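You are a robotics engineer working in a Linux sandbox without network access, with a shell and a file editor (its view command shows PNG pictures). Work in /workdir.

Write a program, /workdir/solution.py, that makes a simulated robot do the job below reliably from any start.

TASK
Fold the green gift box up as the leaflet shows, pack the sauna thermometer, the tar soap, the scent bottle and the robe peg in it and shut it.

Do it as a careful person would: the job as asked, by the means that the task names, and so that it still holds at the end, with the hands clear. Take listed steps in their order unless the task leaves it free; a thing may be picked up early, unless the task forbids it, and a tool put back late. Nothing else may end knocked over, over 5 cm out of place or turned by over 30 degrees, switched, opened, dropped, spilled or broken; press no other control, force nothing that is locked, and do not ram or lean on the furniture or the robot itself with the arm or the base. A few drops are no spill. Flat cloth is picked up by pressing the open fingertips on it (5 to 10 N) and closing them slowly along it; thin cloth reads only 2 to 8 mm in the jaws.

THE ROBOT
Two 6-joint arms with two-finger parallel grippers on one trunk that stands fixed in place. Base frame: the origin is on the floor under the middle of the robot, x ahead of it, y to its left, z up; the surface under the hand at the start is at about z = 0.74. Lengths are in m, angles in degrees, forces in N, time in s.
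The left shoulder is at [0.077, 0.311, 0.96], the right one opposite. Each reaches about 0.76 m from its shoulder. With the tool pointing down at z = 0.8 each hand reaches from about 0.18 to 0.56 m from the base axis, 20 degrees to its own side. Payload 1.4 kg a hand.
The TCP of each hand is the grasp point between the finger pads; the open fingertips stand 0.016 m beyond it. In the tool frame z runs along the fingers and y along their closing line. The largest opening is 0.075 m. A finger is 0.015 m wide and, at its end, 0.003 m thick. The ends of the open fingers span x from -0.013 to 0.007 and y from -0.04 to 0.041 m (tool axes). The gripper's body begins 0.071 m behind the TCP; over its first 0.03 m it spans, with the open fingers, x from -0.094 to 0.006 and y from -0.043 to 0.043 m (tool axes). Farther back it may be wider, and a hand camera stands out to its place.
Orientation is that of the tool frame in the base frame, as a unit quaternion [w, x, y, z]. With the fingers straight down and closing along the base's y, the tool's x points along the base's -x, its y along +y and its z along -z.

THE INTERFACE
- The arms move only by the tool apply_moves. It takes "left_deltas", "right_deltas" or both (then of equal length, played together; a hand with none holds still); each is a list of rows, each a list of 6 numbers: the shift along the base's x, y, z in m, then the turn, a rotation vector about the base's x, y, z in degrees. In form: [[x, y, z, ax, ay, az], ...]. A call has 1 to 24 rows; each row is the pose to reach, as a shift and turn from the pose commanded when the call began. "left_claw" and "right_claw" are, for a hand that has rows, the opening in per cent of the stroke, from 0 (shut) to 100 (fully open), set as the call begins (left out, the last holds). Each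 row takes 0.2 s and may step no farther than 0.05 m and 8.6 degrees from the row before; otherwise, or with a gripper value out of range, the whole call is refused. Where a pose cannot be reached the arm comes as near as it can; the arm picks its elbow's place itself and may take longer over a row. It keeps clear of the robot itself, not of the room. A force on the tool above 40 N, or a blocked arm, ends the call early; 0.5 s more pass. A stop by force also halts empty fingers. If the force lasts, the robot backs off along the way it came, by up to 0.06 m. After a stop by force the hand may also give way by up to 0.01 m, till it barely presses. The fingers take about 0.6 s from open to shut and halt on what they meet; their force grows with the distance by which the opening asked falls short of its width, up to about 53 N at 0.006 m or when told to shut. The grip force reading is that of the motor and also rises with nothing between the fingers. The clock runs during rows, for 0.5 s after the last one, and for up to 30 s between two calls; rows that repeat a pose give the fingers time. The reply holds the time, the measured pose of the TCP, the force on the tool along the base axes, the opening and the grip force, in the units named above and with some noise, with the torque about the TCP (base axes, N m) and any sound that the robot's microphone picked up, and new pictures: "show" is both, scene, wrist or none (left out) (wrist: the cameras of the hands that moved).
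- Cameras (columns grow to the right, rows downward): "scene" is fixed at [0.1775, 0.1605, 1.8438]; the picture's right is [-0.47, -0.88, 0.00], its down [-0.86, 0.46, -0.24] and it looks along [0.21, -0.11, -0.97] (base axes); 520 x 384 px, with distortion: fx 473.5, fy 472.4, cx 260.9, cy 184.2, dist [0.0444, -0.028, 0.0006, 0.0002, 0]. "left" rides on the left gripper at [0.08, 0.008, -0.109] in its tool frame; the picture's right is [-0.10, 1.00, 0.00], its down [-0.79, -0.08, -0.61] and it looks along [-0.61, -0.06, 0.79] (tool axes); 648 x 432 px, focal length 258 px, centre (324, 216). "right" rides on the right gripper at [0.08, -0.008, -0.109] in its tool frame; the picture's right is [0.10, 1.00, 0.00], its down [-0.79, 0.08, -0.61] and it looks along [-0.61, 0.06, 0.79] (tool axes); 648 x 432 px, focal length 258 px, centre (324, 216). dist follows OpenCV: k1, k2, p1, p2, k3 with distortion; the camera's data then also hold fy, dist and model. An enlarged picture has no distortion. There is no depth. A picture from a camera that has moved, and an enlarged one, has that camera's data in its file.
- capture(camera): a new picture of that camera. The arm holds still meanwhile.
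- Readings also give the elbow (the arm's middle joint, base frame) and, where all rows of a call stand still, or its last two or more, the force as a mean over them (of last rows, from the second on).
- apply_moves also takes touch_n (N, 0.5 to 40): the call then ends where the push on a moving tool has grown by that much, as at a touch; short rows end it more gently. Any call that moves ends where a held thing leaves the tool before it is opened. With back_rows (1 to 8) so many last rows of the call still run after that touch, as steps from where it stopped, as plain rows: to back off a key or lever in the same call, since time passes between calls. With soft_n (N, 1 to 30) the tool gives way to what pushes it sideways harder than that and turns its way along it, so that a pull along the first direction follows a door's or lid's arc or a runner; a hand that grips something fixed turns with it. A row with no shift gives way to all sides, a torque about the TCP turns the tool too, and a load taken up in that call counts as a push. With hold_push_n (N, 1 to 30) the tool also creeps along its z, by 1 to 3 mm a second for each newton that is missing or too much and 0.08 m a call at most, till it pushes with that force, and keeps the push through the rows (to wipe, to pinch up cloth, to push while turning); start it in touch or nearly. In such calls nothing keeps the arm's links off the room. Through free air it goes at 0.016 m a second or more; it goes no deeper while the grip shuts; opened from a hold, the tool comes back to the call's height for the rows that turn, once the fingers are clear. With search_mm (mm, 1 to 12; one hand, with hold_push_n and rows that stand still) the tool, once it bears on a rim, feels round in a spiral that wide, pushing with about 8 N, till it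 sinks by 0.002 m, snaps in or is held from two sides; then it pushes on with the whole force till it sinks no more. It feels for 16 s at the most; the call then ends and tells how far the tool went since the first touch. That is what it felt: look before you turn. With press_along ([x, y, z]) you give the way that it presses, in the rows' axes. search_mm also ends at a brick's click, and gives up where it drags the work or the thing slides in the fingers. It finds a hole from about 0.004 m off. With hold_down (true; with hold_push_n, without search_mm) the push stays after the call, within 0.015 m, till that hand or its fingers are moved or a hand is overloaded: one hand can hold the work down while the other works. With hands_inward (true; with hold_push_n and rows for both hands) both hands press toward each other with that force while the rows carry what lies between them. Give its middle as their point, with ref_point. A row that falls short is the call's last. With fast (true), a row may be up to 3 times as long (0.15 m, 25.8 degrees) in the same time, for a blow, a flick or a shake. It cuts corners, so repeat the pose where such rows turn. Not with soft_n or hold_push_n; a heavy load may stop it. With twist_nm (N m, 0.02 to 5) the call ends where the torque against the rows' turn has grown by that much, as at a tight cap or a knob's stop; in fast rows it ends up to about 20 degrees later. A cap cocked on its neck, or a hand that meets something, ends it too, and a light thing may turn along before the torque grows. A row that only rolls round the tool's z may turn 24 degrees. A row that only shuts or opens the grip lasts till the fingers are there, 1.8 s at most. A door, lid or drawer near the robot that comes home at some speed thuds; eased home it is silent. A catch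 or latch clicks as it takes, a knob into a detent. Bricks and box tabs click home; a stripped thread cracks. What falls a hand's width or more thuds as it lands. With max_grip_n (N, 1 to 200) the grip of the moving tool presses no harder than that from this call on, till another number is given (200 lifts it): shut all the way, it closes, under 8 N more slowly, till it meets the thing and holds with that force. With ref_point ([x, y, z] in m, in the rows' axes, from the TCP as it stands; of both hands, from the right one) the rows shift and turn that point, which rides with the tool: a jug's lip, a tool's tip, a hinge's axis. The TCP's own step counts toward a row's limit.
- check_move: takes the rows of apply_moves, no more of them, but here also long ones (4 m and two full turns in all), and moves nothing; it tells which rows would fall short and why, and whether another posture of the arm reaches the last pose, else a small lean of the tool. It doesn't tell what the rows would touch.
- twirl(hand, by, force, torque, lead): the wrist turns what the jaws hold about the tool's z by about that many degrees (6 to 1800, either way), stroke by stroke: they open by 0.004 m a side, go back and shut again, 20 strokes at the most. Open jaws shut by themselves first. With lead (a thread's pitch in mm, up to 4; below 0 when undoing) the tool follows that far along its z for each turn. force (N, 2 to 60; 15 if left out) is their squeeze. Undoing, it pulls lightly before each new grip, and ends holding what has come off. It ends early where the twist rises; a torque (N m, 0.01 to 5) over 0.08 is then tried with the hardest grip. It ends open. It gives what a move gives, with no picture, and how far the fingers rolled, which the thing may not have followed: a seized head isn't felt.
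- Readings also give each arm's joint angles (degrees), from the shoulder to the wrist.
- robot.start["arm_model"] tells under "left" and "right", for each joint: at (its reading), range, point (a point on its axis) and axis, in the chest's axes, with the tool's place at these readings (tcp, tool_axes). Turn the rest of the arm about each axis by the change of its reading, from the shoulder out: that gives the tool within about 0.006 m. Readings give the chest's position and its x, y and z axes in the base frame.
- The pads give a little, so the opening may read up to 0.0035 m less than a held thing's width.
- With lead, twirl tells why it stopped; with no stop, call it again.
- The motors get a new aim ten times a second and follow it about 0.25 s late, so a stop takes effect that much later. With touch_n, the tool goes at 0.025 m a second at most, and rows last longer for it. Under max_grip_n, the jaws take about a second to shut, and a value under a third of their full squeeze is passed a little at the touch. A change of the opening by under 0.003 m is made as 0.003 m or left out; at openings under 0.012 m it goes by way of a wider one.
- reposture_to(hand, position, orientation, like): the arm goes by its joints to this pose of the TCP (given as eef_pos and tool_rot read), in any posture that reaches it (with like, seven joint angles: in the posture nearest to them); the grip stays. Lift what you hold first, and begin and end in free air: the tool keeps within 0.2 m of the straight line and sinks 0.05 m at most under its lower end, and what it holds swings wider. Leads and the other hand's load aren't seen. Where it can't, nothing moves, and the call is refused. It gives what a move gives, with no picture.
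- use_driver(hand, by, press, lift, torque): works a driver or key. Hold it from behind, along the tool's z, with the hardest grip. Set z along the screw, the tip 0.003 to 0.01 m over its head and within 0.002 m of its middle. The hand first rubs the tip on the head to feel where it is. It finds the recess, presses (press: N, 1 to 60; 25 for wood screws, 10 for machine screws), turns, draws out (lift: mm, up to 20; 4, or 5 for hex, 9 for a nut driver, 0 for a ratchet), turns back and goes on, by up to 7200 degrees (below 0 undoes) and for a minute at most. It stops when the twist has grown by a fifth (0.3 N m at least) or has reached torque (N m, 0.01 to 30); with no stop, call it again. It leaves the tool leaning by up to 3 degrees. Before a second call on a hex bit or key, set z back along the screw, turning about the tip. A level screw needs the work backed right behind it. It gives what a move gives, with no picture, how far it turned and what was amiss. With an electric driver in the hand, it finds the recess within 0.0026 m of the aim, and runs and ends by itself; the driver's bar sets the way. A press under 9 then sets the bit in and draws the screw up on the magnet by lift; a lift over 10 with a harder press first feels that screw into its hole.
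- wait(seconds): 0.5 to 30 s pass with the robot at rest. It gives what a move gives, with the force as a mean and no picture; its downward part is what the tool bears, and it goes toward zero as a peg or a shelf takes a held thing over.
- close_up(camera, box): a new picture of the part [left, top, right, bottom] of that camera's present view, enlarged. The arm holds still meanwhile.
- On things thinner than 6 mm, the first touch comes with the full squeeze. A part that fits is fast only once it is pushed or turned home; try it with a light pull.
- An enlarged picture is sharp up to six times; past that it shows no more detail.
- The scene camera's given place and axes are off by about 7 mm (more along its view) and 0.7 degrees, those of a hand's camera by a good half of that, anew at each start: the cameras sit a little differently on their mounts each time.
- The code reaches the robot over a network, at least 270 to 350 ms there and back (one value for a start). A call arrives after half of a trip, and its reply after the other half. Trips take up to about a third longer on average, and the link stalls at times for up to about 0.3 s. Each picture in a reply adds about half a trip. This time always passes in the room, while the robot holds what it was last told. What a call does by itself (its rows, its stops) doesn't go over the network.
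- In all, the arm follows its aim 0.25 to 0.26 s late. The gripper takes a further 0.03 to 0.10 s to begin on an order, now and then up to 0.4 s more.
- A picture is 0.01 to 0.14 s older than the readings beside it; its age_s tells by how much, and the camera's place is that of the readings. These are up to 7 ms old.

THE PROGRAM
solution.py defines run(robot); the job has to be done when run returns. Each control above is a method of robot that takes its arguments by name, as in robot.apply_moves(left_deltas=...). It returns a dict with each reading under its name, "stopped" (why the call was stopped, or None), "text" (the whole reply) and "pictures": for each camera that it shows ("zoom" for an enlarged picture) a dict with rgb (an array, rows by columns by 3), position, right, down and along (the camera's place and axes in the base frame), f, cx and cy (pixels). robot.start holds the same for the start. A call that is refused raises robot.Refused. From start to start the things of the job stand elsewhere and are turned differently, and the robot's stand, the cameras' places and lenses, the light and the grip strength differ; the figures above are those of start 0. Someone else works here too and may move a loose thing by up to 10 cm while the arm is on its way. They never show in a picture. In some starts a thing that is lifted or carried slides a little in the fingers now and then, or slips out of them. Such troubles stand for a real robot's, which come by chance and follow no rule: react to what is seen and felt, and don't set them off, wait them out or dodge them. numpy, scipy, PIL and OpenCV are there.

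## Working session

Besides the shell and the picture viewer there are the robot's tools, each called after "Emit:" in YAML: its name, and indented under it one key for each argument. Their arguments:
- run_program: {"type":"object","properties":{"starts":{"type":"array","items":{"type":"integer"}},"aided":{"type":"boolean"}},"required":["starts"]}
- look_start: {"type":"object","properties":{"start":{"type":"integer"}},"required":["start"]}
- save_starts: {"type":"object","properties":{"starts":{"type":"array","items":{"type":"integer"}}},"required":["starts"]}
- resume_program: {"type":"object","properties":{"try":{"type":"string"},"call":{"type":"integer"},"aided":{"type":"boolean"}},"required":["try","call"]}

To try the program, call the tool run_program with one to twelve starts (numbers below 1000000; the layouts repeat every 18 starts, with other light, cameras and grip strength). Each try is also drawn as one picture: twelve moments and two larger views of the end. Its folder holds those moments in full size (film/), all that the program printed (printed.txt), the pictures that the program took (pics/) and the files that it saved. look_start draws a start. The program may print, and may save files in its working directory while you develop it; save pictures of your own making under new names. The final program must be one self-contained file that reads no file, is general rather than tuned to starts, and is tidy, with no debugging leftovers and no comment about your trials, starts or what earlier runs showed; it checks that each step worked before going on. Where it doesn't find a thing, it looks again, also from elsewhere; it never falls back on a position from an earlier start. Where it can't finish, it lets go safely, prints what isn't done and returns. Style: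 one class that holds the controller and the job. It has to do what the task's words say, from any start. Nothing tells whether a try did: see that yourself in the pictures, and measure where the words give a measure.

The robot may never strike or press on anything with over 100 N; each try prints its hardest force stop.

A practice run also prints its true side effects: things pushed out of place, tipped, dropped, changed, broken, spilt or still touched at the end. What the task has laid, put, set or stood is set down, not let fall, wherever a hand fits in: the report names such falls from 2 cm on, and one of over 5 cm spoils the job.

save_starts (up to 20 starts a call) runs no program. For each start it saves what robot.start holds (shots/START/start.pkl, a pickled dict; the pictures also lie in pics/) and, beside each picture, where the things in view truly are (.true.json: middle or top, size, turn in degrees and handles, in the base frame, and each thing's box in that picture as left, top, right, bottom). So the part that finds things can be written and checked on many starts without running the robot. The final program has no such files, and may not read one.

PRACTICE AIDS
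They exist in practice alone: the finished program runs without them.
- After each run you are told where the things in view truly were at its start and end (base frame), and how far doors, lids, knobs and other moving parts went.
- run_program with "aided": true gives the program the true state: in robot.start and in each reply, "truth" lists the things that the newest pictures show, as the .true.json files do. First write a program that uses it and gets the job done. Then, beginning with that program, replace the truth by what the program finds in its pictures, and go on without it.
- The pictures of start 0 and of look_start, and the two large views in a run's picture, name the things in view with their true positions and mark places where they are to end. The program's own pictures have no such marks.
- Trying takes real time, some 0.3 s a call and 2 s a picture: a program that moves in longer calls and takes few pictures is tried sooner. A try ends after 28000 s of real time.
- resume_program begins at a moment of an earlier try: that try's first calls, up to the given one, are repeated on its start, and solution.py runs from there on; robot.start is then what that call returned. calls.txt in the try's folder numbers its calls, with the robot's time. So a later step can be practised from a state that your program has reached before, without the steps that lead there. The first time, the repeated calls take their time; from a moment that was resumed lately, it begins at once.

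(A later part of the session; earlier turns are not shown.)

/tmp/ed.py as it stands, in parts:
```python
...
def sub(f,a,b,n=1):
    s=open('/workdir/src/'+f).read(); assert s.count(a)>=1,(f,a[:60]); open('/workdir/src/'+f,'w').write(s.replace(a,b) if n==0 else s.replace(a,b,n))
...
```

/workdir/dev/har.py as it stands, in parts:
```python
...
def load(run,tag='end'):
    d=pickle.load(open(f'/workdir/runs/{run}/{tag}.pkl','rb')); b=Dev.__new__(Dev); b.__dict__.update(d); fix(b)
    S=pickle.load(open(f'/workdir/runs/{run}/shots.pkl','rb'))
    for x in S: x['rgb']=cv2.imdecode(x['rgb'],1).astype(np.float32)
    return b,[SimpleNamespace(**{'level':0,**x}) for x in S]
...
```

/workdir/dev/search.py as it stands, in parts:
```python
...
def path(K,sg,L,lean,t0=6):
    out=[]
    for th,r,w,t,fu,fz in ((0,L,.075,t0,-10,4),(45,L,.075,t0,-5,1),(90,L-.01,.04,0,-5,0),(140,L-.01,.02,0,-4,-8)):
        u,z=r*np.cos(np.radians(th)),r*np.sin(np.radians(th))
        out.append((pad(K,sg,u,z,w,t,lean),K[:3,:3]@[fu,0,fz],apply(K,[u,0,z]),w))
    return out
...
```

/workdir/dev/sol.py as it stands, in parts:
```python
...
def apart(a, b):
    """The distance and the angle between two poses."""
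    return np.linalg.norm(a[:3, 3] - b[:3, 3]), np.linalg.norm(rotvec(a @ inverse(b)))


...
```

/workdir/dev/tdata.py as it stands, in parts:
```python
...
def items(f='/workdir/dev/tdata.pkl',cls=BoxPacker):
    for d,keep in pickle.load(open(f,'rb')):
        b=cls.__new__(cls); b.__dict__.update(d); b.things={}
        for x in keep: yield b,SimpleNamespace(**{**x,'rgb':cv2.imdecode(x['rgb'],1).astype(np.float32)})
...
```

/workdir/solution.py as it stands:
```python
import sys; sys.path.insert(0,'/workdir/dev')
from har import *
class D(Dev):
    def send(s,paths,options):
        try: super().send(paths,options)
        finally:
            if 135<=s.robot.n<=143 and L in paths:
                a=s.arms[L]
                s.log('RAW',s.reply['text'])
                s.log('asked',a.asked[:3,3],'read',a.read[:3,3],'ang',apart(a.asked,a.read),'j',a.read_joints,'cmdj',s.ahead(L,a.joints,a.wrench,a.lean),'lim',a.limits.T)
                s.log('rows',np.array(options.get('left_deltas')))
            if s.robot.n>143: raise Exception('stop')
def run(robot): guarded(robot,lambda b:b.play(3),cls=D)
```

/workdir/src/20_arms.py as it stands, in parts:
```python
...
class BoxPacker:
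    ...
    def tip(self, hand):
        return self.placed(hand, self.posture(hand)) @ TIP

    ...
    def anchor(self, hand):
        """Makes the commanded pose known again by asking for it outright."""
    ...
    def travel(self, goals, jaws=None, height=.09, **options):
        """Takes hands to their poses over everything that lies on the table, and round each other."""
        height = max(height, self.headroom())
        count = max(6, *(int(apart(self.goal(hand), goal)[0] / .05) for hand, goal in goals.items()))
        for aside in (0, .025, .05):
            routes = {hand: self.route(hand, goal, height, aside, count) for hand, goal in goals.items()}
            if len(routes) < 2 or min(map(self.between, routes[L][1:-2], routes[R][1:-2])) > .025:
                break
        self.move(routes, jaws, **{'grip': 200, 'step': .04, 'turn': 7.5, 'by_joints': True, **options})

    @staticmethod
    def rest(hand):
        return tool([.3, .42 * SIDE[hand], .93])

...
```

```bash
cd /workdir; cat > /tmp/a.py <<'E'
import sys,glob; sys.path.insert(0,'/workdir/dev')
from har import *
for d,n in (('130_start328',214),('122_start238',219),('124_start269',103),('122_start233',104),('124_start265',514),('129_start323',102),('130_start332',163),('122_start246',480)):
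    S=pickle.load(open(f'runs/{d}/shots.pkl','rb'))
    print(d)
    for x in S:
        if n-10<=x['n']<=n+16: print('  ',x['n'],x['hand'],((x['tip']-x['goal'])[:3,3]*1000).round(),x['dq'].round(1),x['where'][-40:])
E
python3 /tmp/a.py; sed -n 190,369p src/10_head.py
```

```text
130_start328
   211 left [ 0. -2.  1.] [ 0.1  0.  -0.3  0.1 -0.2 -0.1] achieve:1911><genexpr>:1901>observe:1061
   212 right [-0. -2.  0.] [-0.1  0.1 -0.1  0.3  0.4 -0.1] achieve:1911><genexpr>:1901>observe:1061
   214 right [-10.  -4. -15.] [-0.1  0.7  2.  -0.  -0.2 -0. ] ld_ear:1610>approach:1284>check_box:1044
   223 left [ 0.  0. -1.] [-0.1  0.1  0.2 -0.3 -0.1 -0.2] achieve:1911><genexpr>:1901>observe:1061
   224 right [1. 1. 3.] [ 0.  -0.3 -0.3  0.1 -0.1 -0.1] achieve:1911><genexpr>:1901>observe:1061
   226 right [ 1.  1. -1.] [ 0.   0.2 -0.1 -0.1  0.   0.2] >nudge:1628>approach:1284>check_box:1044
122_start238
   216 left [-1. -0.  1.] [ 0.1 -0.3  0.   0.2 -0.2  0.2] achieve:1869><genexpr>:1859>observe:1048
   217 right [-0. -2.  2.] [-0.1 -0.2 -0.1  0.4  0.3 -0.1] achieve:1869><genexpr>:1859>observe:1048
   219 right [ -8.  -4. -14.] [-0.2  0.8  1.5 -0.  -0.2 -0.4] ld_ear:1576>approach:1267>check_box:1031
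   228 left [-2.  1. -1.] [ 0.  -0.1  0.4 -0.1 -0.1  0.1] achieve:1869><genexpr>:1859>observe:1048
   229 right [2. 1. 4.] [-0.2 -0.5 -0.4  0.1 -0.2 -0.1] achieve:1869><genexpr>:1859>observe:1048
   231 right [-0. -1.  1.] [-0.2 -0.3  0.4 -0.1 -0.2 -0.1] >nudge:1594>approach:1267>check_box:1031
124_start269
   98 left [-1. -2.  0.] [-0.2 -0.2  0.3  0.1 -0.1 -0.2] 88><lambda>:1435>bring:1413>look_at:1417
   100 left [-2. -1.  2.] [ 0.  -0.8  0.3  0.2 -0.5 -0. ] <genexpr>:1880>observe:1057
   101 right [-3.  1.  2.] [-0.1 -0.8  0.5  0.2 -0.1  0.4] <genexpr>:1880>observe:1057
   103 right [-1.  5. 15.] [ 0.3 -1.9  0.6 -0.1 -0.5  0.3] _blank:1235>approach:1280>check_box:1040
   108 left [ 1. -2.  2.] [ 0.1 -0.4 -0.  -0.2 -0.3  0.3] achieve:1890><genexpr>:1880>observe:1057
   109 right [-1. -1.  2.] [-0.2 -0.7  0.2 -0.1  0.  -0. ] achieve:1890><genexpr>:1880>observe:1057
   111 right [-4.  3. -1.] [ 0.3 -1.   2.  -1.3 -0.6  0.3] _blank:1235>approach:1280>check_box:1040
   116 left [-0. -1.  2.] [-0.  -0.9  0.1  0.1 -0.3  0.2] achieve:1890><genexpr>:1880>observe:1057
   117 right [-1.  0. -0.] [ 0.1  0.1 -0.1  0.2 -0.2 -0. ] achieve:1890><genexpr>:1880>observe:1057
   119 left [ 2. -0.  1.] [-0.2  0.2 -0.6  0.3 -0.2 -0. ] _blank:1235>approach:1280>check_box:1040
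122_start233
   99 left [-0. -1.  1.] [-0.  -0.1  0.1  0.1  0.1 -0.3] 67><lambda>:1420>bring:1398>look_at:1402
   101 left [ 1. -2.  2.] [-0.  -0.2 -0.3  0.1 -0.5 -0.2] <genexpr>:1859>observe:1048
   102 right [-1.  1.  2.] [-0.2 -0.6  0.2  0.2 -0.2  0.3] <genexpr>:1859>observe:1048
   104 right [ 1.  5. 12.] [ 0.1 -0.5 -1.7  1.  -0.6 -0. ] _blank:1226>approach:1267>check_box:1031
   109 left [-0. -2.  3.] [-0.  -1.   0.   0.1 -0.6  0.4] achieve:1869><genexpr>:1859>observe:1048
   110 right [-0. -3.  2.] [-0.6 -0.1 -0.3  0.2 -0.1 -0.6] achieve:1869><genexpr>:1859>observe:1048
   112 right [0. 5. 4.] [ 0.2  0.2 -1.5  0.5 -0.7 -0.1] _blank:1226>approach:1267>check_box:1031
   117 left [-1. -2.  2.] [ 0.1 -0.7  0.1  0.1 -0.4  0.5] achieve:1869><genexpr>:1859>observe:1048
   118 right [-1.  0. -0.] [-0.   0.2 -0.2  0.3 -0.3 -0.3] achieve:1869><genexpr>:1859>observe:1048
   120 left [-1.  1.  1.] [-0.2 -0.3  0.2  0.1 -0.2  0.1] _blank:1226>approach:1267>check_box:1031
124_start265
   507 right [ 0. -2.  1.] [-0.  -0.4  0.4  0.   0.4 -0.6] 88><lambda>:1448>bring:1413>look_at:1417
   509 left [-1. -0.  0.] [ 0.1  0.1 -0.1  0.2 -0.1 -0.1] achieve:1890><genexpr>:1880>observe:1057
   510 right [ 0. -2.  2.] [ 0.1 -0.2 -0.2  0.4  0.8 -0.1] achieve:1890><genexpr>:1880>observe:1057
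   512 right [-1.  1.  1.] [-0.1 -0.5  0.6 -0.1  0.   0. ] :1448>bring:1404>hover:1391>look_at:1417
   514 right [ 6. -1. 11.] [-0.3 -0.9 -0.3 -0.3 -0.6  0.4] :1448>bring:1404>hover:1391>look_at:1417
   519 right [ 1. -1.  1.] [-0.1 -0.1  0.1 -0.3  0.2  0.1] da>:1448>bring:1411>carry:1354>slip:1359
   525 right [-1. -2.  2.] [-0.2 -0.5  0.3 -0.3  0.2  0.3] 88><lambda>:1448>bring:1413>look_at:1417
   527 left [-2.  0. -1.] [ 0.3 -0.   0.2  0.1  0.2 -0.2] achieve:1890><genexpr>:1880>observe:1057
   528 right [-0. -1.  2.] [-0.1 -0.1 -0.2  0.3  0.2  0.1] achieve:1890><genexpr>:1880>observe:1057
   530 right [ 0. -2. -0.] [-0.1  0.2 -0.3 -0.1  0.6  0.1] :1448>bring:1404>hover:1391>look_at:1417
129_start323
   97 left [-0. -1.  0.] [-0.2  0.1 -0.2  0.4 -0.2 -0.3] 444>achieve:1909>bring:1422>look_at:1426
   99 left [ 0. -1.  1.] [ 0.  -0.6  0.1  0.1 -0.2 -0.4] <genexpr>:1901>observe:1061
   100 right [-3.  1.  2.] [-0.3 -0.8  0.4  0.2 -0.4  0.3] <genexpr>:1901>observe:1061
   102 right [ 0.  5. 11.] [ 0.2 -1.3  0.3 -0.4 -0.7  0.1] _blank:1239>approach:1284>check_box:1044
   107 left [ 0. -2.  2.] [ 0.1 -0.8  0.1 -0.1 -0.2  0.4] achieve:1911><genexpr>:1901>observe:1061
   108 right [0. 0. 2.] [ 0.  -0.3 -0.1  0.1 -0.2 -0.2] achieve:1911><genexpr>:1901>observe:1061
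   110 right [-2.  3.  2.] [ 0.1 -0.6  0.8 -0.5 -0.8  0.1] _blank:1239>approach:1284>check_box:1044
   115 left [ 0. -1.  2.] [ 0.1 -0.8  0.1 -0.2 -0.2  0.5] achieve:1911><genexpr>:1901>observe:1061
   116 right [-2.  0. -0.] [ 0.1 -0.   0.1  0.1 -0.4  0. ] achieve:1911><genexpr>:1901>observe:1061
   118 left [-1. -1. -1.] [ 0.   0.1  0.2 -0.2 -0.1  0.4] _blank:1239>approach:1284>check_box:1044
130_start332
   160 left [-0. -0.  1.] [ 0.  -0.5  0.5 -0.4 -0.1  0. ] achieve:1911><genexpr>:1901>observe:1061
   161 right [-1.  0.  2.] [ 0.1 -0.5  0.3 -0.1 -0.   0.1] achieve:1911><genexpr>:1901>observe:1061
   163 left [ 4. -2. 12.] [ 0.  -0.7 -1.1  0.6  0.2 -0.2] ft_box:1266>approach:1284>check_box:1044
   170 left [3. 1. 1.] [-0.   0.  -0.2 -0.2  0.4  0. ] achieve:1911><genexpr>:1901>observe:1061
   171 right [-0.  1. -3.] [ 0.4  0.4  0.2 -0.4  0.3  0.3] achieve:1911><genexpr>:1901>observe:1061
   173 right [-0.  2.  2.] [ 0.   0.1 -0.5  0.2 -0.1  0.2] 82>nip:1496>approach:1284>check_box:1044
122_start246
   472 right [-0.  1.  1.] [ 0.1  0.  -0.2  0.2  0.1 -0.1] 67><lambda>:1433>bring:1398>look_at:1402
   474 left [-2. -3. -1.] [ 0.2 -0.1  0.2 -0.3 -0.7  0.2] achieve:1869><genexpr>:1859>observe:1048
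   475 right [-0. -2.  2.] [-0.  -0.1 -0.1  0.3  0.6  0.1] achieve:1869><genexpr>:1859>observe:1048
   478 right [-1. -2. -1.] [-0.2 -0.6  1.1 -0.6  0.5  0.1] :1433>bring:1389>hover:1377>look_at:1402
   480 right [ -4.  -2. -10.] [-0.2  1.1  0.3 -0.2  0.4  0.2] :1433>bring:1389>hover:1377>look_at:1402
   486 right [-0. -1. -2.] [-0.1  0.2  0.1 -0.1  0.  -0.2] da>:1433>bring:1396>carry:1340>slip:1345
   492 right [-0. -1. -0.] [ 0.1 -0.2  0.5 -0.3  0.3 -0.2] 67><lambda>:1433>bring:1398>look_at:1402
   494 left [-3. -3.  1.] [ 0.3  0.3 -0.6  0.5 -0.7  0.1] achieve:1869><genexpr>:1859>observe:1048
   495 right [ 0. -1.  3.] [ 0.2  0.1 -0.5  0.7  0.7  0.3] achieve:1869><genexpr>:1859>observe:1048
        polygons.append((face, np.concatenate([edges, edges[:, ::-1] + Z * CARD], 1)))
    return polygons


def tones(rgb):
    """Lightness and two hues, weighted for matching."""
    return np.stack([np.log(rgb.mean(-1) + 20), 4 * greenness(rgb), 2 * warmth(rgb)], -1).astype(np.float32)


def stencil(shape, middle, size):
    """A mask over SPOTS of a round (2) or square (12) shape, or of lettering; lengths are in mm."""
    if not isinstance(shape, str):
        return np.float32((((SPOTS - middle) * 2 / size) ** shape).sum(-1) < 1)
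    text = cv2.putText(np.zeros((60, 400), np.uint8), shape, (10, 45), cv2.FONT_HERSHEY_SIMPLEX, 1, 1, 4)
    left, top, *extent = cv2.boundingRect(text)
    return sample(cv2.blur(np.float32(text), (3, 3)), ((SPOTS - middle) / size * [1, -1] + .5) * extent + [left, top])


def thing(width, grip, parts, dial=None):
    """A thing: the width and the spot (x, z) where it is gripped, its parts, and the middle of its dial.

    Each part has a shape, a middle and a size, its lowest and its highest level in mm, and a colour.
    """
    half = np.max([np.abs(middle) + np.divide(size, 2) for _, middle, size, *_ in parts], 0)
    return SimpleNamespace(width=width, grip=np.array([grip[0], 0, grip[1]]), radius=np.linalg.norm(half) / 1000,
                           top=max(part[4] for part in parts) / 1000, round=half[0] == half[1], dial=dial,
                           parts=[(stencil(*part[:3]), *part[3:]) for part in parts])


def looks(model, eye, spacing):
    """How a thing on wood looks from an eye in its frame: an image, and points on it and round it.

    The image lies in the plane of the thing's top. Each point has its spot in the image and its place.
    """
    shadow = cv2.GaussianBlur(np.max([part[0] for part in model.parts], 0), (0, 0), 6)
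    image, levels = np.zeros((*shadow.shape, 3), np.float32), np.zeros_like(shadow)
    for level in range(round(model.top * 1000) + 1):
        scale = (eye[2] - model.top) / (eye[2] - level / 1000)
        warp = np.c_[np.eye(2) * scale, (1 - scale) * (eye[:2] * 1000 - SPOTS[0, 0])]
        if level == 0:
            image += (1 - .5 * cv2.warpAffine(shadow, warp, shadow.shape))[..., None] * WOOD
        for mask, low, high, colour in model.parts:
            if low <= level <= high:
                mask = cv2.warpAffine(mask, warp, mask.shape)
                image += mask[..., None] * (np.float32(colour) * (1 if level == high else .72) - image)
                levels[mask > .5] = level + .1
    gaps, nearest = ndimage.distance_transform_edt(levels == 0, return_indices=True)
    spots = np.arange(40000 // spacing ** 2)[:, None] * [.754878, .56984] % 1 * 199
    cell = tuple(spots[:, ::-1].round().astype(int).T)
    level = levels[tuple(nearest)][cell][:, None] / 1000
    places = eye[:2] + ((spots + SPOTS[0, 0]) / 1000 - eye[:2]) * (eye[2] - level) / (eye[2] - model.top)
    keep = gaps[cell] < 3 + spacing
    own = gaps[cell][keep] == 0
    return SimpleNamespace(image=tones(image), spots=spots[keep] + .5, points=np.c_[places, level][keep],
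                           own=own, weights=np.float32(np.where(own | model.round, 1, .2)))


def hand_spheres():
    """Spheres (x, y, z, radius) that cover an open gripper and its camera."""
    fingers = [(x, side * (.0375 + radius), -depth, radius) for side in (1, -1)
               for depth, radius in ((.004, .002), (.02, .004), (.04, .008), (.06, .012))
               for x in np.linspace(.006 - radius, radius - .007 - 1.2 * depth, 2 + int(depth / .02))]
    body = [(x, y, -.095, .018) for x in np.linspace(-.085, -.012, 4) for y in np.linspace(-.042, .042, 4)]
    wrist = [(-.044, 0, z, .034) for z in (-.13, -.155, -.18)]
    camera = [(*CAMERA + Y * y, .022) for y in (-.012, .012)] + [(x, 0, -.15, .012) for x in (0, .025, .05)]
    return np.array(fingers + body + wrist + camera)


TABLE = 0.74
CARD = 0.003
WOOD = (160, 143, 118)
PANELS = blank_panels()
RIM_PANEL, RIM, RIM_WAY = panel_rims()
POLYGONS = panel_polygons()

SPOTS = np.stack(np.meshgrid(np.arange(200), np.arange(200)), -1) - 99.5
THINGS = {
    'sauna thermometer': thing(.052, (.006, .003), [(12, (0, 0), (98, 52), 0, 14, (165, 137, 115)),
                                                    (2, (-35, 0), (7, 7), 14, 14, (70, 55, 45)),
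                                                    (2, (15, 0), (47, 47), 14, 23, (185, 160, 75)),
                                                    (2, (15, 0), (42, 42), 23, 23, (215, 215, 212)),
                                                    (2, (15, 0), (4, 4), 23, 23, (70, 70, 70))], (.015, 0)),
    'tar soap': thing(.045, (0, .007), [(12, (0, 0), (70, 45), 0, 24, (210, 200, 160)),
                                        (12, (0, 0), (66, 46), 0, 7, (75, 60, 52)),
                                        (12, (0, 0), (52, 46), 12, 19, (120, 110, 88)),
                                        (12, (0, -14.5), (70, 14), 24, 24, (60, 47, 42)),
                                        ('TAR', (-18, 7.5), (22, 15), 24, 24, (45, 40, 32)),
                                        ('SOAP', (13, 7.5), (32, 15), 24, 24, (45, 40, 32)),
                                        ('80g', (0, -15), (21, 10), 24, 24, (200, 200, 195))]),
    'scent bottle': thing(.032, (-.007, .006), [(12, (34, 0), (21, 19), 3, 19, (55, 54, 54)),
                                                (12, (-11, 0), (65, 32), 0, 24, (85, 45, 30)),
                                                (12, (-11.5, 0), (47, 26), 24, 24, (210, 212, 208)),
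                                                ('BIRCH', (-12, 3.5), (26, 10), 24, 24, (85, 115, 85))]),
    'robe peg': thing(.028, (0, .016), [(2, (0, 0), (42, 42), 0, 7, (78, 60, 50)),
                                        (2, (0, 0), (16, 16), 7, 19, (78, 60, 50)),
                                        (2, (0, 0), (29, 29), 19, 29, (100, 76, 62))])}

STROKE = 0.075
TIP = shift(0, 0, .016)
APEX = np.array([.0063, .0018, .0152])
CAMERA = np.array([.085, 0, -.13])
SPHERES = hand_spheres()
MIRROR = np.diag([1., -1, 1, 1])
MOUNT = {L: pose(rotation([-28.43, -31.37, 91.74]), (.08, .008, -.1092))}
MOUNT[R] = MIRROR @ MOUNT[L] @ np.diag([-1., 1, 1, 1])
FOCAL, CENTRE = 257.6, np.array([324., 216.])
SIDE, OTHER = {L: 1, R: -1}, {L: R, R: L}
PLATFORM = np.array([[-.2, -.44, .8], [.16, .44, .85]])
SHOULDER = {hand: np.array([.06, .3 * side, TABLE]) for hand, side in SIDE.items()}

# The joints: which readings they are, their give in degrees per N m (motor, and gears beyond the
# reading), their friction band and play, and their droop, in degrees.
JOINTS = [0, 1, 3, 4, 5, 6]
MOTOR_GIVE = np.degrees(1 / np.array([80, 80, 80, 10, 10, 10]))
GEAR_GIVE = np.array([.02, .02, .02, .7, .7, .7])
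BAND = np.array([.25, .85, .45, .42, .45, .42])
PLAY = np.array([.15, .06, .04, .04, .07, .05])
DROOP = np.array([0, .15, 0, 0, 0, 0])

# An arm that is stretched farther than this follows badly and misreads its force.
LEAST_ELBOW = 30

# The leaflet as a block in its own frame (x through its thickness, y along its foot, z up its face), how
# far it leans back, and what it shows in rows across its face: the height, the colour and the places.
LEAFLET = np.array([[0, -.21, 0], [.1, .21, .3]])
LEAFLET_LEAN = pose(rotation(Y * 28))
LEAFLET_ROWS = [((-.006, 0), 'table', np.linspace(-.2, .2, 14)), ((0, .006), 'white', np.linspace(-.2, .2, 14)),
                ((0, .02), 'white', (-.204, -.19, .19, .204)), ((0, .02), 'table', (-.23, -.216, .216, .23)),
                ((0, .045), 'green', (-.11, -.1, .1, .11)), ((0, .13), 'green', (-.157, -.052, .052, .157)),
                ((0, .21), 'green', (-.157, -.052, .052, .157)), ((0, .1), 'white', (-.204, -.1, 0, .1, .204))]

# The table from above: the cell size and each cell's place.
CELL = 0.004
GRID = np.stack(np.broadcast_arrays(np.arange(-.1, .9, CELL)[:, None], np.arange(-.8, .8, CELL), TABLE), -1)

# The left hand's stops (x, y, yaw, tilt) on a first and on a further survey of the table.
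SURVEYS = (((.3, .35, -20, 10), (.36, .2, 0, 22), (.38, .45, 10, 16), (.2, .45, 0, 10), (.25, .45, 80, 10)),
           ((.25, .5, 100, 10), (.12, .58, 20, 10), (.45, .52, 20, 25), (.42, .3, -10, 30), (.35, .3, -60, 10),
            (.34, .14, -50, 10)))

# For each ear, the hand that folds it and that hand's pose on the way (ear's angle, yaw, tilt, toward).
EARS = {'near front ear': (L, [(-40, 50, 0, 0), (0, 66, 12, 0), (60, 70, 12, -50), (120, 70, 5, -90)]),
        'far front ear': (L, [(0, 20, 8, -50), (45, 50, 8, -70), (90, 80, 10, -60), (150, 85, 15, 0)]),
        'near back ear': (R, [(-40, -50, 0, 0), (0, -62, 12, 0), (60, -66, 12, 50), (120, -66, 5, 90)]),
        'far back ear': (R, [(0, -20, 8, 50), (45, -50, 8, 70), (90, -72, 10, 60), (150, -72, 15, 0)])}

# Where the box best lies for each part of the job (x, y, yaw), and how it is folded then.
FRONT = ('front wall', 'wall top', 'inner wall')
CHAINS = ((FRONT[:1], FRONT[1:]), (['back wall'], ['lid']))
SIDES_UP = {'near side': 92, 'far side': 92}
TRAY = {**SIDES_UP, **dict.fromkeys([*FRONT, *EARS], 90)}
STATIONS = {'far side': ((.371, .029, 185), {}),
            'near side': ((.379, .046, 173), {'far side': 94, 'far front ear': -40, 'far back ear': -40}),
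            'far ears': ((.38, .005, 180), {**SIDES_UP, **dict.fromkeys(EARS, -40)}),
            'near ears': ((.38, .005, 180), {**TRAY, **dict.fromkeys(FRONT, 0)}),
            'far wing': ((.35, .2, 180), TRAY),
            'near wing': ((.38, .23, 175), {**TRAY, 'far wing': 96}),
            'lid': ((.35, 0, 180), {**TRAY, 'far wing': 96, 'near wing': 96})}

# How each outer panel is folded: the station; the least and the wished angle at rest; the hand that nips it
# and the one that sweeps it over, each with its spot along the crease, its outer finger and its lean; that
# hand's first and last roll and its last push; and the other hand's spot, pose (yaw, tilt, toward) and force.
Edge = namedtuple('Edge', 'station rest nip sweep rolls push spot hold force')
EDGES = {
    'far side': Edge('far side', (84, 95), (L, -.045, 1, 0), (L, -.045, 1, -17), (8, 0), 17,
                     (.02, .018), (-55, 33, 80), 20),
    'near side': Edge('near side', (84, 95), (R, .03, 1, 0), (L, -.01, -1, 10), (8, 22), 17,
                      (-.04, .02), (40, 33, 95), 20),
    'far wing': Edge('far wing', (93, 99), (L, .2, 1, 0), (L, .198, 1, -17), (8, 0), 6,
                     (.019, .258), (-62, 27, 80), 20),
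    'near wing': Edge('near wing', (93, 97), (R, .2, 1, 0), (L, .195, -1, 20), (8, 22), 6,
                      (-.015, .26), (-10, 35, 78), 18),
    'flap': Edge('near wing', (42, 50), (R, 0, -1, 0), (R, 0, -1, 0), (12, 0), 4, (0, .185), (0, 35, -90), 18)}

# How far a panel is swept over, and where it then comes to rest.
SPRING_BACK = ((80, 102, 130, 153, 160, 172), (38, 53, 76, 89, 96, 104))

# Where each thing lies in the box (x, y), and how far off it may lie in each direction.
SLOTS = {'sauna thermometer': ((-.049, .002), (.012, .02)), 'tar soap': ((.012, .026), (.012, .013)),
         'scent bottle': ((.062, .002), (.013, .025)), 'robe peg': ((.012, -.037), (.02, .016))}
```

```bash
cd /workdir; cat dev/ed.py; python3 - <<'E'
import sys; sys.path.insert(0,'dev')
from ed import *
sub('20_arms.py',"""'by_joints': True, **options})
""","""'by_joints': True, **options})
        for hand, goal in goals.items():
            if apart(self.tip(hand), goal)[0] > .012:
                self.anchor(hand)
""")
E
grep -n "by_joints': True" -A4 src/20_arms.py; cat runs/130_start324/solution.py; W=200 N=200 tools/lg 130_start327 | sed -n '/thing/,$p' | tail -75
```

```text
import re
def sub(f,a,b,n=1):
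    s=open('/workdir/src/'+f).read(); assert s.count(a)>=1,(f,a[:60]); open('/workdir/src/'+f,'w').write(s.replace(a,b) if n==0 else s.replace(a,b,n))
def method(f,name,new):
    s=open('/workdir/src/'+f).read()
    m=re.search(r'^(    @\w+\n)?    def '+name+r'\(.*?(?=^\n    (@|def |# ---)|\Z)',s,re.S|re.M); assert m,name
    new=new.strip('\n')+'\n' if new.strip() else ''
    rest=s[m.end():]
    if not new and rest.startswith('\n'): rest=rest[1:]
    open('/workdir/src/'+f,'w').write(s[:m.start()]+new+rest)
296:        self.move(routes, jaws, **{'grip': 200, 'step': .04, 'turn': 7.5, 'by_joints': True, **options})
297-        for hand, goal in goals.items():
298-            if apart(self.tip(hand), goal)[0] > .012:
299-                self.anchor(hand)
300-
import sys; sys.path.insert(0,'/workdir/dev')
from har import *
class T(Dev):
    drop=None
    def carry(s,name,hand,grip,goal,lift):
        d=s.__dict__.setdefault('dropped',set())
        s.drop=(name,hand) if s.step>=12 and lift>.06 and name not in d else None
        try: super().carry(name,hand,grip,goal,lift)
        finally: s.drop=None
    def send(s,paths,options):
        if s.drop and 'travel' in where():
            (name,hand),s.drop=s.drop,None; s.dropped.add(name)
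            k=np.random.default_rng(int(s.robot.t*1000)).integers(4,11)
            super().send({h:p[:k] for h,p in paths.items()},options)
            s.go(hand,s.goal(hand),jaw=s.arms[hand].width+.004,grip=200,hold=3)
            s.photo(hand); t=s.robot.truth[name]
            s.log('DROP',name,hand,'row',k,'of',len(paths[hand]),'from',apply(inverse(s.box),s.tip(hand)[:3,3]).round(3),'to',apply(inverse(s.box),s.tthing(name)[:3,3]).round(3),'tilt',t['tilt'])
            raise RuntimeError('dropped')
        super().send(paths,options)
def job(b):
    b.play(11)
    for i in range(12,16):
        try: b.play(i,i)
        except Unfinished as e: b.log('FAILED',e); b.let_go(); b.things={k:(v if v is not None else b.tthing(k)) for k,v in b.things.items()}
def run(robot): guarded(robot, job, cls=T)
[627 1518s] thing bottle 1 0.87 err 3,-8,0 at 0.31,-0.53 tilt 0
[629 1524s] TROUBLE a finger has come down on the scent bottle | attempt:1892>carry:8>carry:1354
[638 1538s] thing bottle 1 0.88 err 3,-9,-0 at 0.31,-0.53 tilt 0
[641 1545s] seen 0.353,0.007,180 e-0,9,0.2 
[643 1552s] thing bottle 1 0.89 err 2,-9,-0 at 0.31,-0.53 tilt 0
[645 1556s] thing bottle 1 0.87 err 3,-8,-0 at 0.31,-0.53 tilt 0
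[647 1562s] TROUBLE a finger has come down on the scent bottle | attempt:1892>carry:8>carry:1354
[656 1576s] thing bottle 1 0.89 err 3,-9,1 at 0.31,-0.53 tilt 0
[659 1583s] seen 0.353,0.007,180 e-0,9,0.2 
[661 1590s] thing bottle 1 0.88 err 2,-9,0 at 0.31,-0.53 tilt 0
[663 1594s] thing bottle 1 0.88 err 3,-7,0 at 0.31,-0.53 tilt 0
[665 1600s] TROUBLE a finger has come down on the scent bottle | attempt:1892>carry:8>carry:1354
[674 1614s] thing bottle 1 0.89 err 3,-10,0 at 0.31,-0.53 tilt 0
[677 1621s] seen 0.353,0.007,180 e0,9,0.2 
[679 1628s] thing bottle 1 0.89 err 3,-9,-0 at 0.31,-0.53 tilt 0
[681 1632s] thing bottle 1 0.88 err 3,-7,0 at 0.31,-0.53 tilt 0
[683 1638s] TROUBLE a finger has come down on the scent bottle | attempt:1892>carry:8>carry:1354
[692 1652s] thing bottle 1 0.89 err 3,-10,0 at 0.31,-0.53 tilt 0
[695 1658s] seen 0.353,0.007,180 e-0,9,0.2 
[697 1665s] thing bottle 1 0.88 err 3,-9,-0 at 0.31,-0.53 tilt 0
[699 1670s] thing bottle 1 0.88 err 3,-9,-0 at 0.31,-0.53 tilt 0
[701 1675s] TROUBLE a finger has come down on the scent bottle | attempt:1892>carry:8>carry:1354
[710 1689s] thing bottle 1 0.89 err 3,-10,0 at 0.31,-0.53 tilt 0
[713 1696s] seen 0.353,0.007,180 e-0,9,0.2 
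[713 1696s] FAILED the scent bottle is not in the box
[722 1714s] thing be peg 1 0.47 
[737 1738s] thing be peg 10 0.75 err 5,11,-178 at 0.34,-0.50 tilt 0
[740 1750s] thing be peg 1 0.40 
[755 1774s] thing be peg 10 0.76 err 5,11,-178 at 0.34,-0.50 tilt 0
[758 1787s] TROUBLE a finger has come down on the robe peg | attempt:1892>carry:8>carry:1354
[767 1802s] thing be peg 1 0.49 
[782 1827s] thing be peg 10 0.76 err 5,11,-178 at 0.34,-0.50 tilt 0
[786 1842s] seen 0.353,0.007,180 e0,9,0.2 
[788 1849s] thing be peg 1 0.47 
[803 1874s] thing be peg 10 0.76 err 5,11,-178 at 0.34,-0.50 tilt 0
[806 1886s] thing be peg 1 0.42 
[821 1910s] thing be peg 10 0.77 err 5,10,-178 at 0.34,-0.50 tilt 0
[824 1922s] TROUBLE a finger has come down on the robe peg | attempt:1892>carry:8>carry:1354
[833 1938s] thing be peg 1 0.48 
[848 1963s] thing be peg 10 0.75 err 5,11,-178 at 0.34,-0.50 tilt 0
[852 1978s] seen 0.353,0.007,180 e-0,9,0.2 
[854 1985s] thing be peg 1 0.46 
[869 2009s] thing be peg 10 0.75 err 4,11,-178 at 0.34,-0.50 tilt 0
[872 2021s] thing be peg 1 0.42 
[887 2045s] thing be peg 10 0.75 err 4,11,-178 at 0.34,-0.50 tilt 0
[890 2058s] TROUBLE a finger has come down on the robe peg | attempt:1892>carry:8>carry:1354
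[899 2074s] thing be peg 1 0.48 
[914 2099s] thing be peg 10 0.75 err 4,11,-178 at 0.34,-0.50 tilt 0
[918 2114s] seen 0.353,0.007,180 e-0,9,0.2 
[920 2121s] thing be peg 1 0.49 
[935 2145s] thing be peg 10 0.75 err 4,11,-178 at 0.34,-0.50 tilt 0
[938 2157s] thing be peg 1 0.41 
[953 2181s] thing be peg 10 0.75 err 5,11,-178 at 0.34,-0.50 tilt 0
[956 2194s] TROUBLE a finger has come down on the robe peg | attempt:1892>carry:8>carry:1354
[965 2210s] thing be peg 1 0.49 
[980 2234s] thing be peg 10 0.75 err 5,11,-178 at 0.34,-0.50 tilt 0
[984 2249s] seen 0.353,0.007,180 e-0,8,0.3 
[986 2256s] thing be peg 1 0.48 
[1001 2280s] thing be peg 10 0.76 err 5,11,-178 at 0.34,-0.50 tilt 0
[1004 2293s] thing be peg 1 0.40 
[1019 2317s] thing be peg 10 0.75 err 5,11,-178 at 0.34,-0.50 tilt 0
[1022 2329s] TROUBLE a finger has come down on the robe peg | attempt:1892>carry:8>carry:1354
[1031 2345s] thing be peg 1 0.49 
[1046 2369s] thing be peg 10 0.75 err 5,11,-178 at 0.34,-0.50 tilt 0
[1050 2384s] seen 0.353,0.007,180 e0,9,0.2 
[1052 2391s] thing be peg 1 0.47 
[1067 2415s] thing be peg 10 0.76 err 5,11,-178 at 0.34,-0.50 tilt 0
[1070 2427s] thing be peg 1 0.41 
[1085 2451s] thing be peg 10 0.75 err 4,11,-178 at 0.34,-0.50 tilt 0
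[1088 2464s] TROUBLE a finger has come down on the robe peg | attempt:1892>carry:8>carry:1354
[1097 2479s] thing be peg 1 0.49 
[1112 2503s] thing be peg 10 0.75 err 4,11,-178 at 0.34,-0.50 tilt 0
[1116 2518s] seen 0.353,0.007,180 e-0,8,0.2 
[1116 2518s] FAILED the robe peg is not in the box
s0@66 s1@126 s2@129 s3@171 s4@215 s5@268 s6@319 s7@380 s8@415 s9@450 s10@473 s11@483 s12@523 s13@599 end@1123 
```

```bash
cd /workdir; W=200 N=400 tools/lg 130_start327 | awk '{n=substr($1,2)+0} n>=470 && n<=630'; grep "align\|cal " runs/130_start327/log.txt
```

```text
[473 1163s] seen 0.368,0.178,183 e1,7,0.2 flap=54(+7)
[475 1170s] check err 2,10,-0.3
[483 1187s] seen 0.353,0.007,180 e1,8,0.3 flap=54(+9)
[485 1194s] thing ometer 1 0.88 err -2,-3,0 at 0.44,0.42 tilt 0
[487 1199s] thing ometer 1 0.88 err -2,-1,-1 at 0.44,0.42 tilt 0
[493 1214s] DROP sauna thermometer left row 10 of 26 from [-0.081 -0.252  0.069] to [-0.086 -0.249  0.012] tilt 0
[493 1214s] TROUBLE dropped | attempt:1892>carry:8>carry:1361>travel:665
[502 1229s] thing ometer 1 0.71 err 3,-2,-1 at 0.44,0.25 tilt 0
[505 1236s] seen 0.353,0.007,180 e-0,8,0.2 
[507 1243s] thing ometer 1 0.88 err 0,-1,-1 at 0.44,0.25 tilt 0
[509 1248s] thing ometer 1 0.88 err -0,-1,-1 at 0.44,0.25 tilt 0
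[514 1262s] slip 0.66 [0.4 2.4 0. ]
[520 1273s] thing ometer 1 0.89 err -5,1,-0 at 0.40,-0.00 tilt 0
[523 1280s] seen 0.353,0.007,180 e0,9,0.2 
[525 1286s] thing r soap 1 0.90 err -0,-4,-0 at 0.30,0.48 tilt 0
[527 1291s] thing r soap 1 0.90 err 0,-4,-1 at 0.30,0.48 tilt 0
[530 1301s] TEXT ['stopped in row 5 (left hand): the held thing left the tool; the commanded pose is now the measured one'] rows 5 <genexpr>:1901>pack:1461>bring:1420>carry:1360
[530 1301s] TROUBLE stopped in row 5 (left hand): the held thing left the tool; the commanded pose is now the measured one | attempt:1892>carry:8>carry:1360>send:76>send:615
[539 1314s] thing r soap 1 0.89 err -0,-5,1 at 0.30,0.49 tilt 0
[543 1323s] seen 0.353,0.007,180 e-0,9,0.2 
[545 1330s] thing r soap 1 0.90 err -0,-5,0 at 0.30,0.48 tilt 0
[547 1334s] thing r soap 1 0.90 err 0,-4,1 at 0.30,0.48 tilt 0
[553 1348s] DROP tar soap left row 10 of 31 from [-0.05  -0.35   0.073] to [-0.054 -0.348  0.012] tilt 0
[553 1348s] TROUBLE dropped | attempt:1892>carry:8>carry:1361>travel:665
[562 1363s] thing r soap 1 0.59 
[577 1388s] thing r soap 10 0.84 err 3,-4,-0 at 0.40,0.35 tilt 0
[581 1413s] seen 0.353,0.007,180 e-0,9,0.2 
[583 1419s] thing r soap 1 0.87 err 2,-3,-0 at 0.40,0.35 tilt 0
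[585 1424s] thing r soap 1 0.88 err 3,-2,-1 at 0.40,0.35 tilt 0
[590 1438s] slip 0.71 [-0.  -2.8  0. ]
[596 1449s] thing r soap 1 0.95 err -0,-1,1 at 0.34,-0.03 tilt 0
[599 1456s] seen 0.353,0.007,180 e-0,9,0.2 
[602 1465s] thing bottle 1 0.89 err 6,-9,-0 at 0.24,-0.58 tilt 0
[604 1469s] thing bottle 1 0.89 err 6,-8,-0 at 0.24,-0.58 tilt 0
[610 1482s] DROP scent bottle right row 5 of 34 from [0.049 0.521 0.072] to [0.043 0.518 0.012] tilt 0
[610 1482s] TROUBLE dropped | attempt:1892>carry:8>carry:1361>travel:665
[619 1498s] thing bottle 1 0.85 err 1,-10,0 at 0.31,-0.53 tilt 0
[623 1507s] seen 0.353,0.007,180 e0,9,0.2 
[625 1514s] thing bottle 1 0.88 err 3,-10,-0 at 0.31,-0.53 tilt 0
[627 1518s] thing bottle 1 0.87 err 3,-8,0 at 0.31,-0.53 tilt 0
[629 1524s] TROUBLE a finger has come down on the scent bottle | attempt:1892>carry:8>carry:1354
[66 154s] cal 18 15 [  2.9 152.5 260.1]
[66 154s] align [-3.2348  2.6991] 0.54
[66 154s] cal 20 20 [2.5 4.9 5.5]
[66 154s] align [-2.8484  1.7299] 0.6
[66 154s] cal 20 20 [2.6 4.9 5.4]
[66 154s] align [-2.8482  1.6881] 0.6
```

```bash
cd /workdir; grep "seen\|check err\|TROUBLE" runs/130_start327/log.txt | cut -c1-150 | head -50; for d in runs/129_* runs/130_*; do echo $d $(grep "seen" $d/log.txt | sed 's/.* e\(-\?[0-9]*,-\?[0-9]*\),.*/\1/' | tail -14 | tr '\n' ' '); done
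```

```text
[129 326s] seen 0.279,0.069,172 e-1,0,0.1 
[137 345s] seen 0.310,0.011,185 e-0,1,-0.1 
[145 365s] seen 0.333,-0.032,194 e-0,1,-0.1 
[155 388s] seen 0.334,-0.032,194 e-0,1,-0.1 fs=12
[171 428s] seen 0.334,-0.031,194 e0,1,-0.3 fs=91 ffe=-40 fbe=-40
[181 452s] seen 0.353,0.036,186 e-1,1,-0.1 
[189 471s] seen 0.372,0.111,177 e-1,-0,-0.1 
[191 478s] check err 1,-5,-0.0
[199 495s] seen 0.371,0.111,177 e-1,-1,0.1 ns=15(+3)
[215 532s] seen 0.371,0.112,177 e-1,-1,-0.0 ns=94 nfe=-42 nbe=-42
[225 555s] seen 0.352,0.094,179 e-0,-0,-0.0 ns=90
[235 578s] seen 0.276,0.035,184 e-1,1,-0.1 
[247 611s] seen 0.275,0.035,184 e-0,1,-0.1 fs=82 ffe=92(-4)
[259 644s] seen 0.275,0.035,184 e-1,1,-0.1 fs=80 ffe=92(-4) fbe=90
[268 664s] seen 0.275,0.035,184 e-1,1,-0.0 fs=92 ffe=92(-5)
[278 688s] seen 0.330,-0.023,183 e-1,1,-0.0 fs=89 ffe=92(-4)
[288 712s] seen 0.391,-0.084,184 e-0,2,-0.1 ffe=92(-5)
[299 744s] seen 0.391,-0.084,184 e-0,1,-0.1 ns=82 nfe=94(-3) ffe=92(-7)
[310 776s] seen 0.391,-0.084,184 e-0,2,-0.1 nfe=94(-4) nbe=94(-9) ffe=92(-6)
[319 797s] seen 0.391,-0.084,184 e-0,2,-0.1 ns=92 nfe=94(-5) nbe=94(-10) ffe=92(-5)
[331 827s] seen 0.391,-0.084,184 e-0,2,-0.1 wt=8(+4)
[343 863s] seen 0.391,-0.084,184 e-0,1,-0.1 front=27 wt=10(+5) iw=2(-3)
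[373 926s] seen 0.391,-0.083,184 e-0,3,-0.1 front=89 wt=90(-6) iw=89(+16)
[380 945s] seen 0.391,-0.083,184 e1,1,-0.1 front=89(-16)
[382 951s] check err -3,11,0.4
[390 970s] seen 0.348,0.224,176 e1,4,0.1 
[400 991s] seen 0.346,0.224,175 e0,3,0.1 fw=15
[415 1028s] seen 0.346,0.225,175 e1,3,0.2 fw=96
[417 1034s] check err 6,8,-0.0
[425 1050s] seen 0.369,0.176,183 e1,4,0.1 
[435 1073s] seen 0.368,0.176,183 e1,4,0.1 nw=15(+4)
[450 1108s] seen 0.368,0.176,183 e1,4,0.1 nw=98
[460 1131s] seen 0.368,0.178,183 e1,4,0.1 flap=15
[473 1163s] seen 0.368,0.178,183 e1,7,0.2 flap=54(+7)
[475 1170s] check err 2,10,-0.3
[483 1187s] seen 0.353,0.007,180 e1,8,0.3 flap=54(+9)
[493 1214s] TROUBLE dropped | attempt:1892>carry:8>carry:1361>travel:665>move:591>send:18
[505 1236s] seen 0.353,0.007,180 e-0,8,0.2 
[523 1280s] seen 0.353,0.007,180 e0,9,0.2 
[530 1301s] TROUBLE stopped in row 5 (left hand): the held thing left the tool; the commanded pose is now the measured one | attempt:1892>carry:8>carr
[543 1323s] seen 0.353,0.007,180 e-0,9,0.2 
[553 1348s] TROUBLE dropped | attempt:1892>carry:8>carry:1361>travel:665>move:591>send:18
[581 1413s] seen 0.353,0.007,180 e-0,9,0.2 
[599 1456s] seen 0.353,0.007,180 e-0,9,0.2 
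[610 1482s] TROUBLE dropped | attempt:1892>carry:8>carry:1361>travel:665>move:591>send:18
[623 1507s] seen 0.353,0.007,180 e0,9,0.2 
[629 1524s] TROUBLE a finger has come down on the scent bottle | attempt:1892>carry:8>carry:1354
[641 1545s] seen 0.353,0.007,180 e-0,9,0.2 
[647 1562s] TROUBLE a finger has come down on the scent bottle | attempt:1892>carry:8>carry:1354
[659 1583s] seen 0.353,0.007,180 e-0,9,0.2 
runs/129_start314 1,-0 1,0 1,-0 1,-0 1,-1 1,-0 -1,0 -1,1 -1,1 -1,1 -1,0 -1,1 -0,1 1,1
runs/129_start315 0,-0 1,0 0,-0 1,-1 1,-0 1,-1 1,-1 -0,1 -1,1 -1,1 -1,1 -1,1 0,2 -1,1
runs/129_start316 0,-1 1,-1 1,-1 1,-1 1,-2 0,-2 -1,0 -0,0 -1,0 -1,-0 -0,0 -1,0 -0,2 0,1
runs/129_start317 2,1 2,1 2,1 2,0 2,0 2,0 2,-1 -0,0 -0,0 -1,0 -0,0 -0,0 1,2 1,1
runs/129_start318 1,1 2,1 2,1 2,1 2,1 2,1 0,1 -0,2 0,1 0,1 1,1 0,2 1,4 2,3
runs/129_start319 1,-0 0,1 0,-0 1,-0 1,-1 1,-1 -1,2 -1,2 -1,1 -1,1 -1,1 -1,1 -0,1 -1,0
runs/129_start320 -1,-1 -1,-1 -1,-0 -1,-0 -1,0 -2,-0 -1,-1 -1,0 -1,0 -1,-1 -1,-1 -0,0 0,1 -0,-1
runs/129_start321 1,0 1,-0 1,0 1,0 1,-1 1,-1 0,1 -0,0 -1,1 -0,0 -0,0 0,0 0,2 -0,1
runs/129_start322 2,-1 2,-0 2,-0 2,-1 2,-1 3,-1 0,0 -1,1 -0,0 1,0 1,0 1,1 1,-1 0,-0
runs/129_start323 -1,1 -1,1 -1,1 -1,1 -1,1 -0,0 -0,3 -1,3 -1,3 -1,3 -0,3 -0,3 1,5 0,4
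runs/130_start324 -1,-0 -1,0 -1,1 -1,1 -1,1 -1,1 -1,1 [594 1372s] FAILED the scent bottle is nowhere to be seen -1,1 -1,1 -1,1 -1,1 -1,1 -1,1
runs/130_start325 -0,0 -0,0 -0,0 -0,1 0,1 -0,1 -0,1 -0,1 -0,1 -0,1 -0,0 -0,1 -0,1 -0,1
runs/130_start326 0,-2 -0,0 -1,0 -1,0 -1,-0 -1,0 -1,-0 -1,2 -1,2 -1,1 -1,3 -1,1 -2,3 -1,-0
runs/130_start327 -0,9 -0,9 0,9 -0,9 -0,9 0,9 -0,9 -0,9 0,9 -0,9 -0,9 -0,8 0,9 -0,8
runs/130_start328 -2,1 -1,1 -2,0 -2,-0 -2,-1 -0,0 -1,0 -0,0 -1,0 -1,0 -1,1 [619 1457s] FAILED the scent bottle is nowhere to be seen -1,0 -1,0
runs/130_start329 1,0 1,0 1,-0 1,-1 1,-0 -0,1 -0,1 -0,1 -0,1 -0,1 0,1 -0,1 0,1 -0,1
runs/130_start330 -1,1 -2,1 -2,1 -2,1 -2,1 -2,1 -2,1 -2,1 -1,1 -1,1 -2,1 -2,1 -2,1 -2,2
runs/130_start331 1,-1 1,0 0,-0 1,1 1,0 0,0 1,-0 1,0 1,1 1,0 1,0 1,0 1,0 0,1
runs/130_start332 1,-1 2,-0 0,1 0,1 0,1 -0,1 -0,1 [612 1421s] FAILED the scent bottle is nowhere to be seen -0,2 -1,2 -0,2 -1,2 -1,2 -1,2
runs/130_start333 -0,-0 -0,-0 -0,-0 -0,-0 -0,-1 -0,-1 -1,1 -1,1 -1,1 -1,1 -1,1 [578 1306s] FAILED the scent bottle is nowhere to be seen -1,1 -1,1
```

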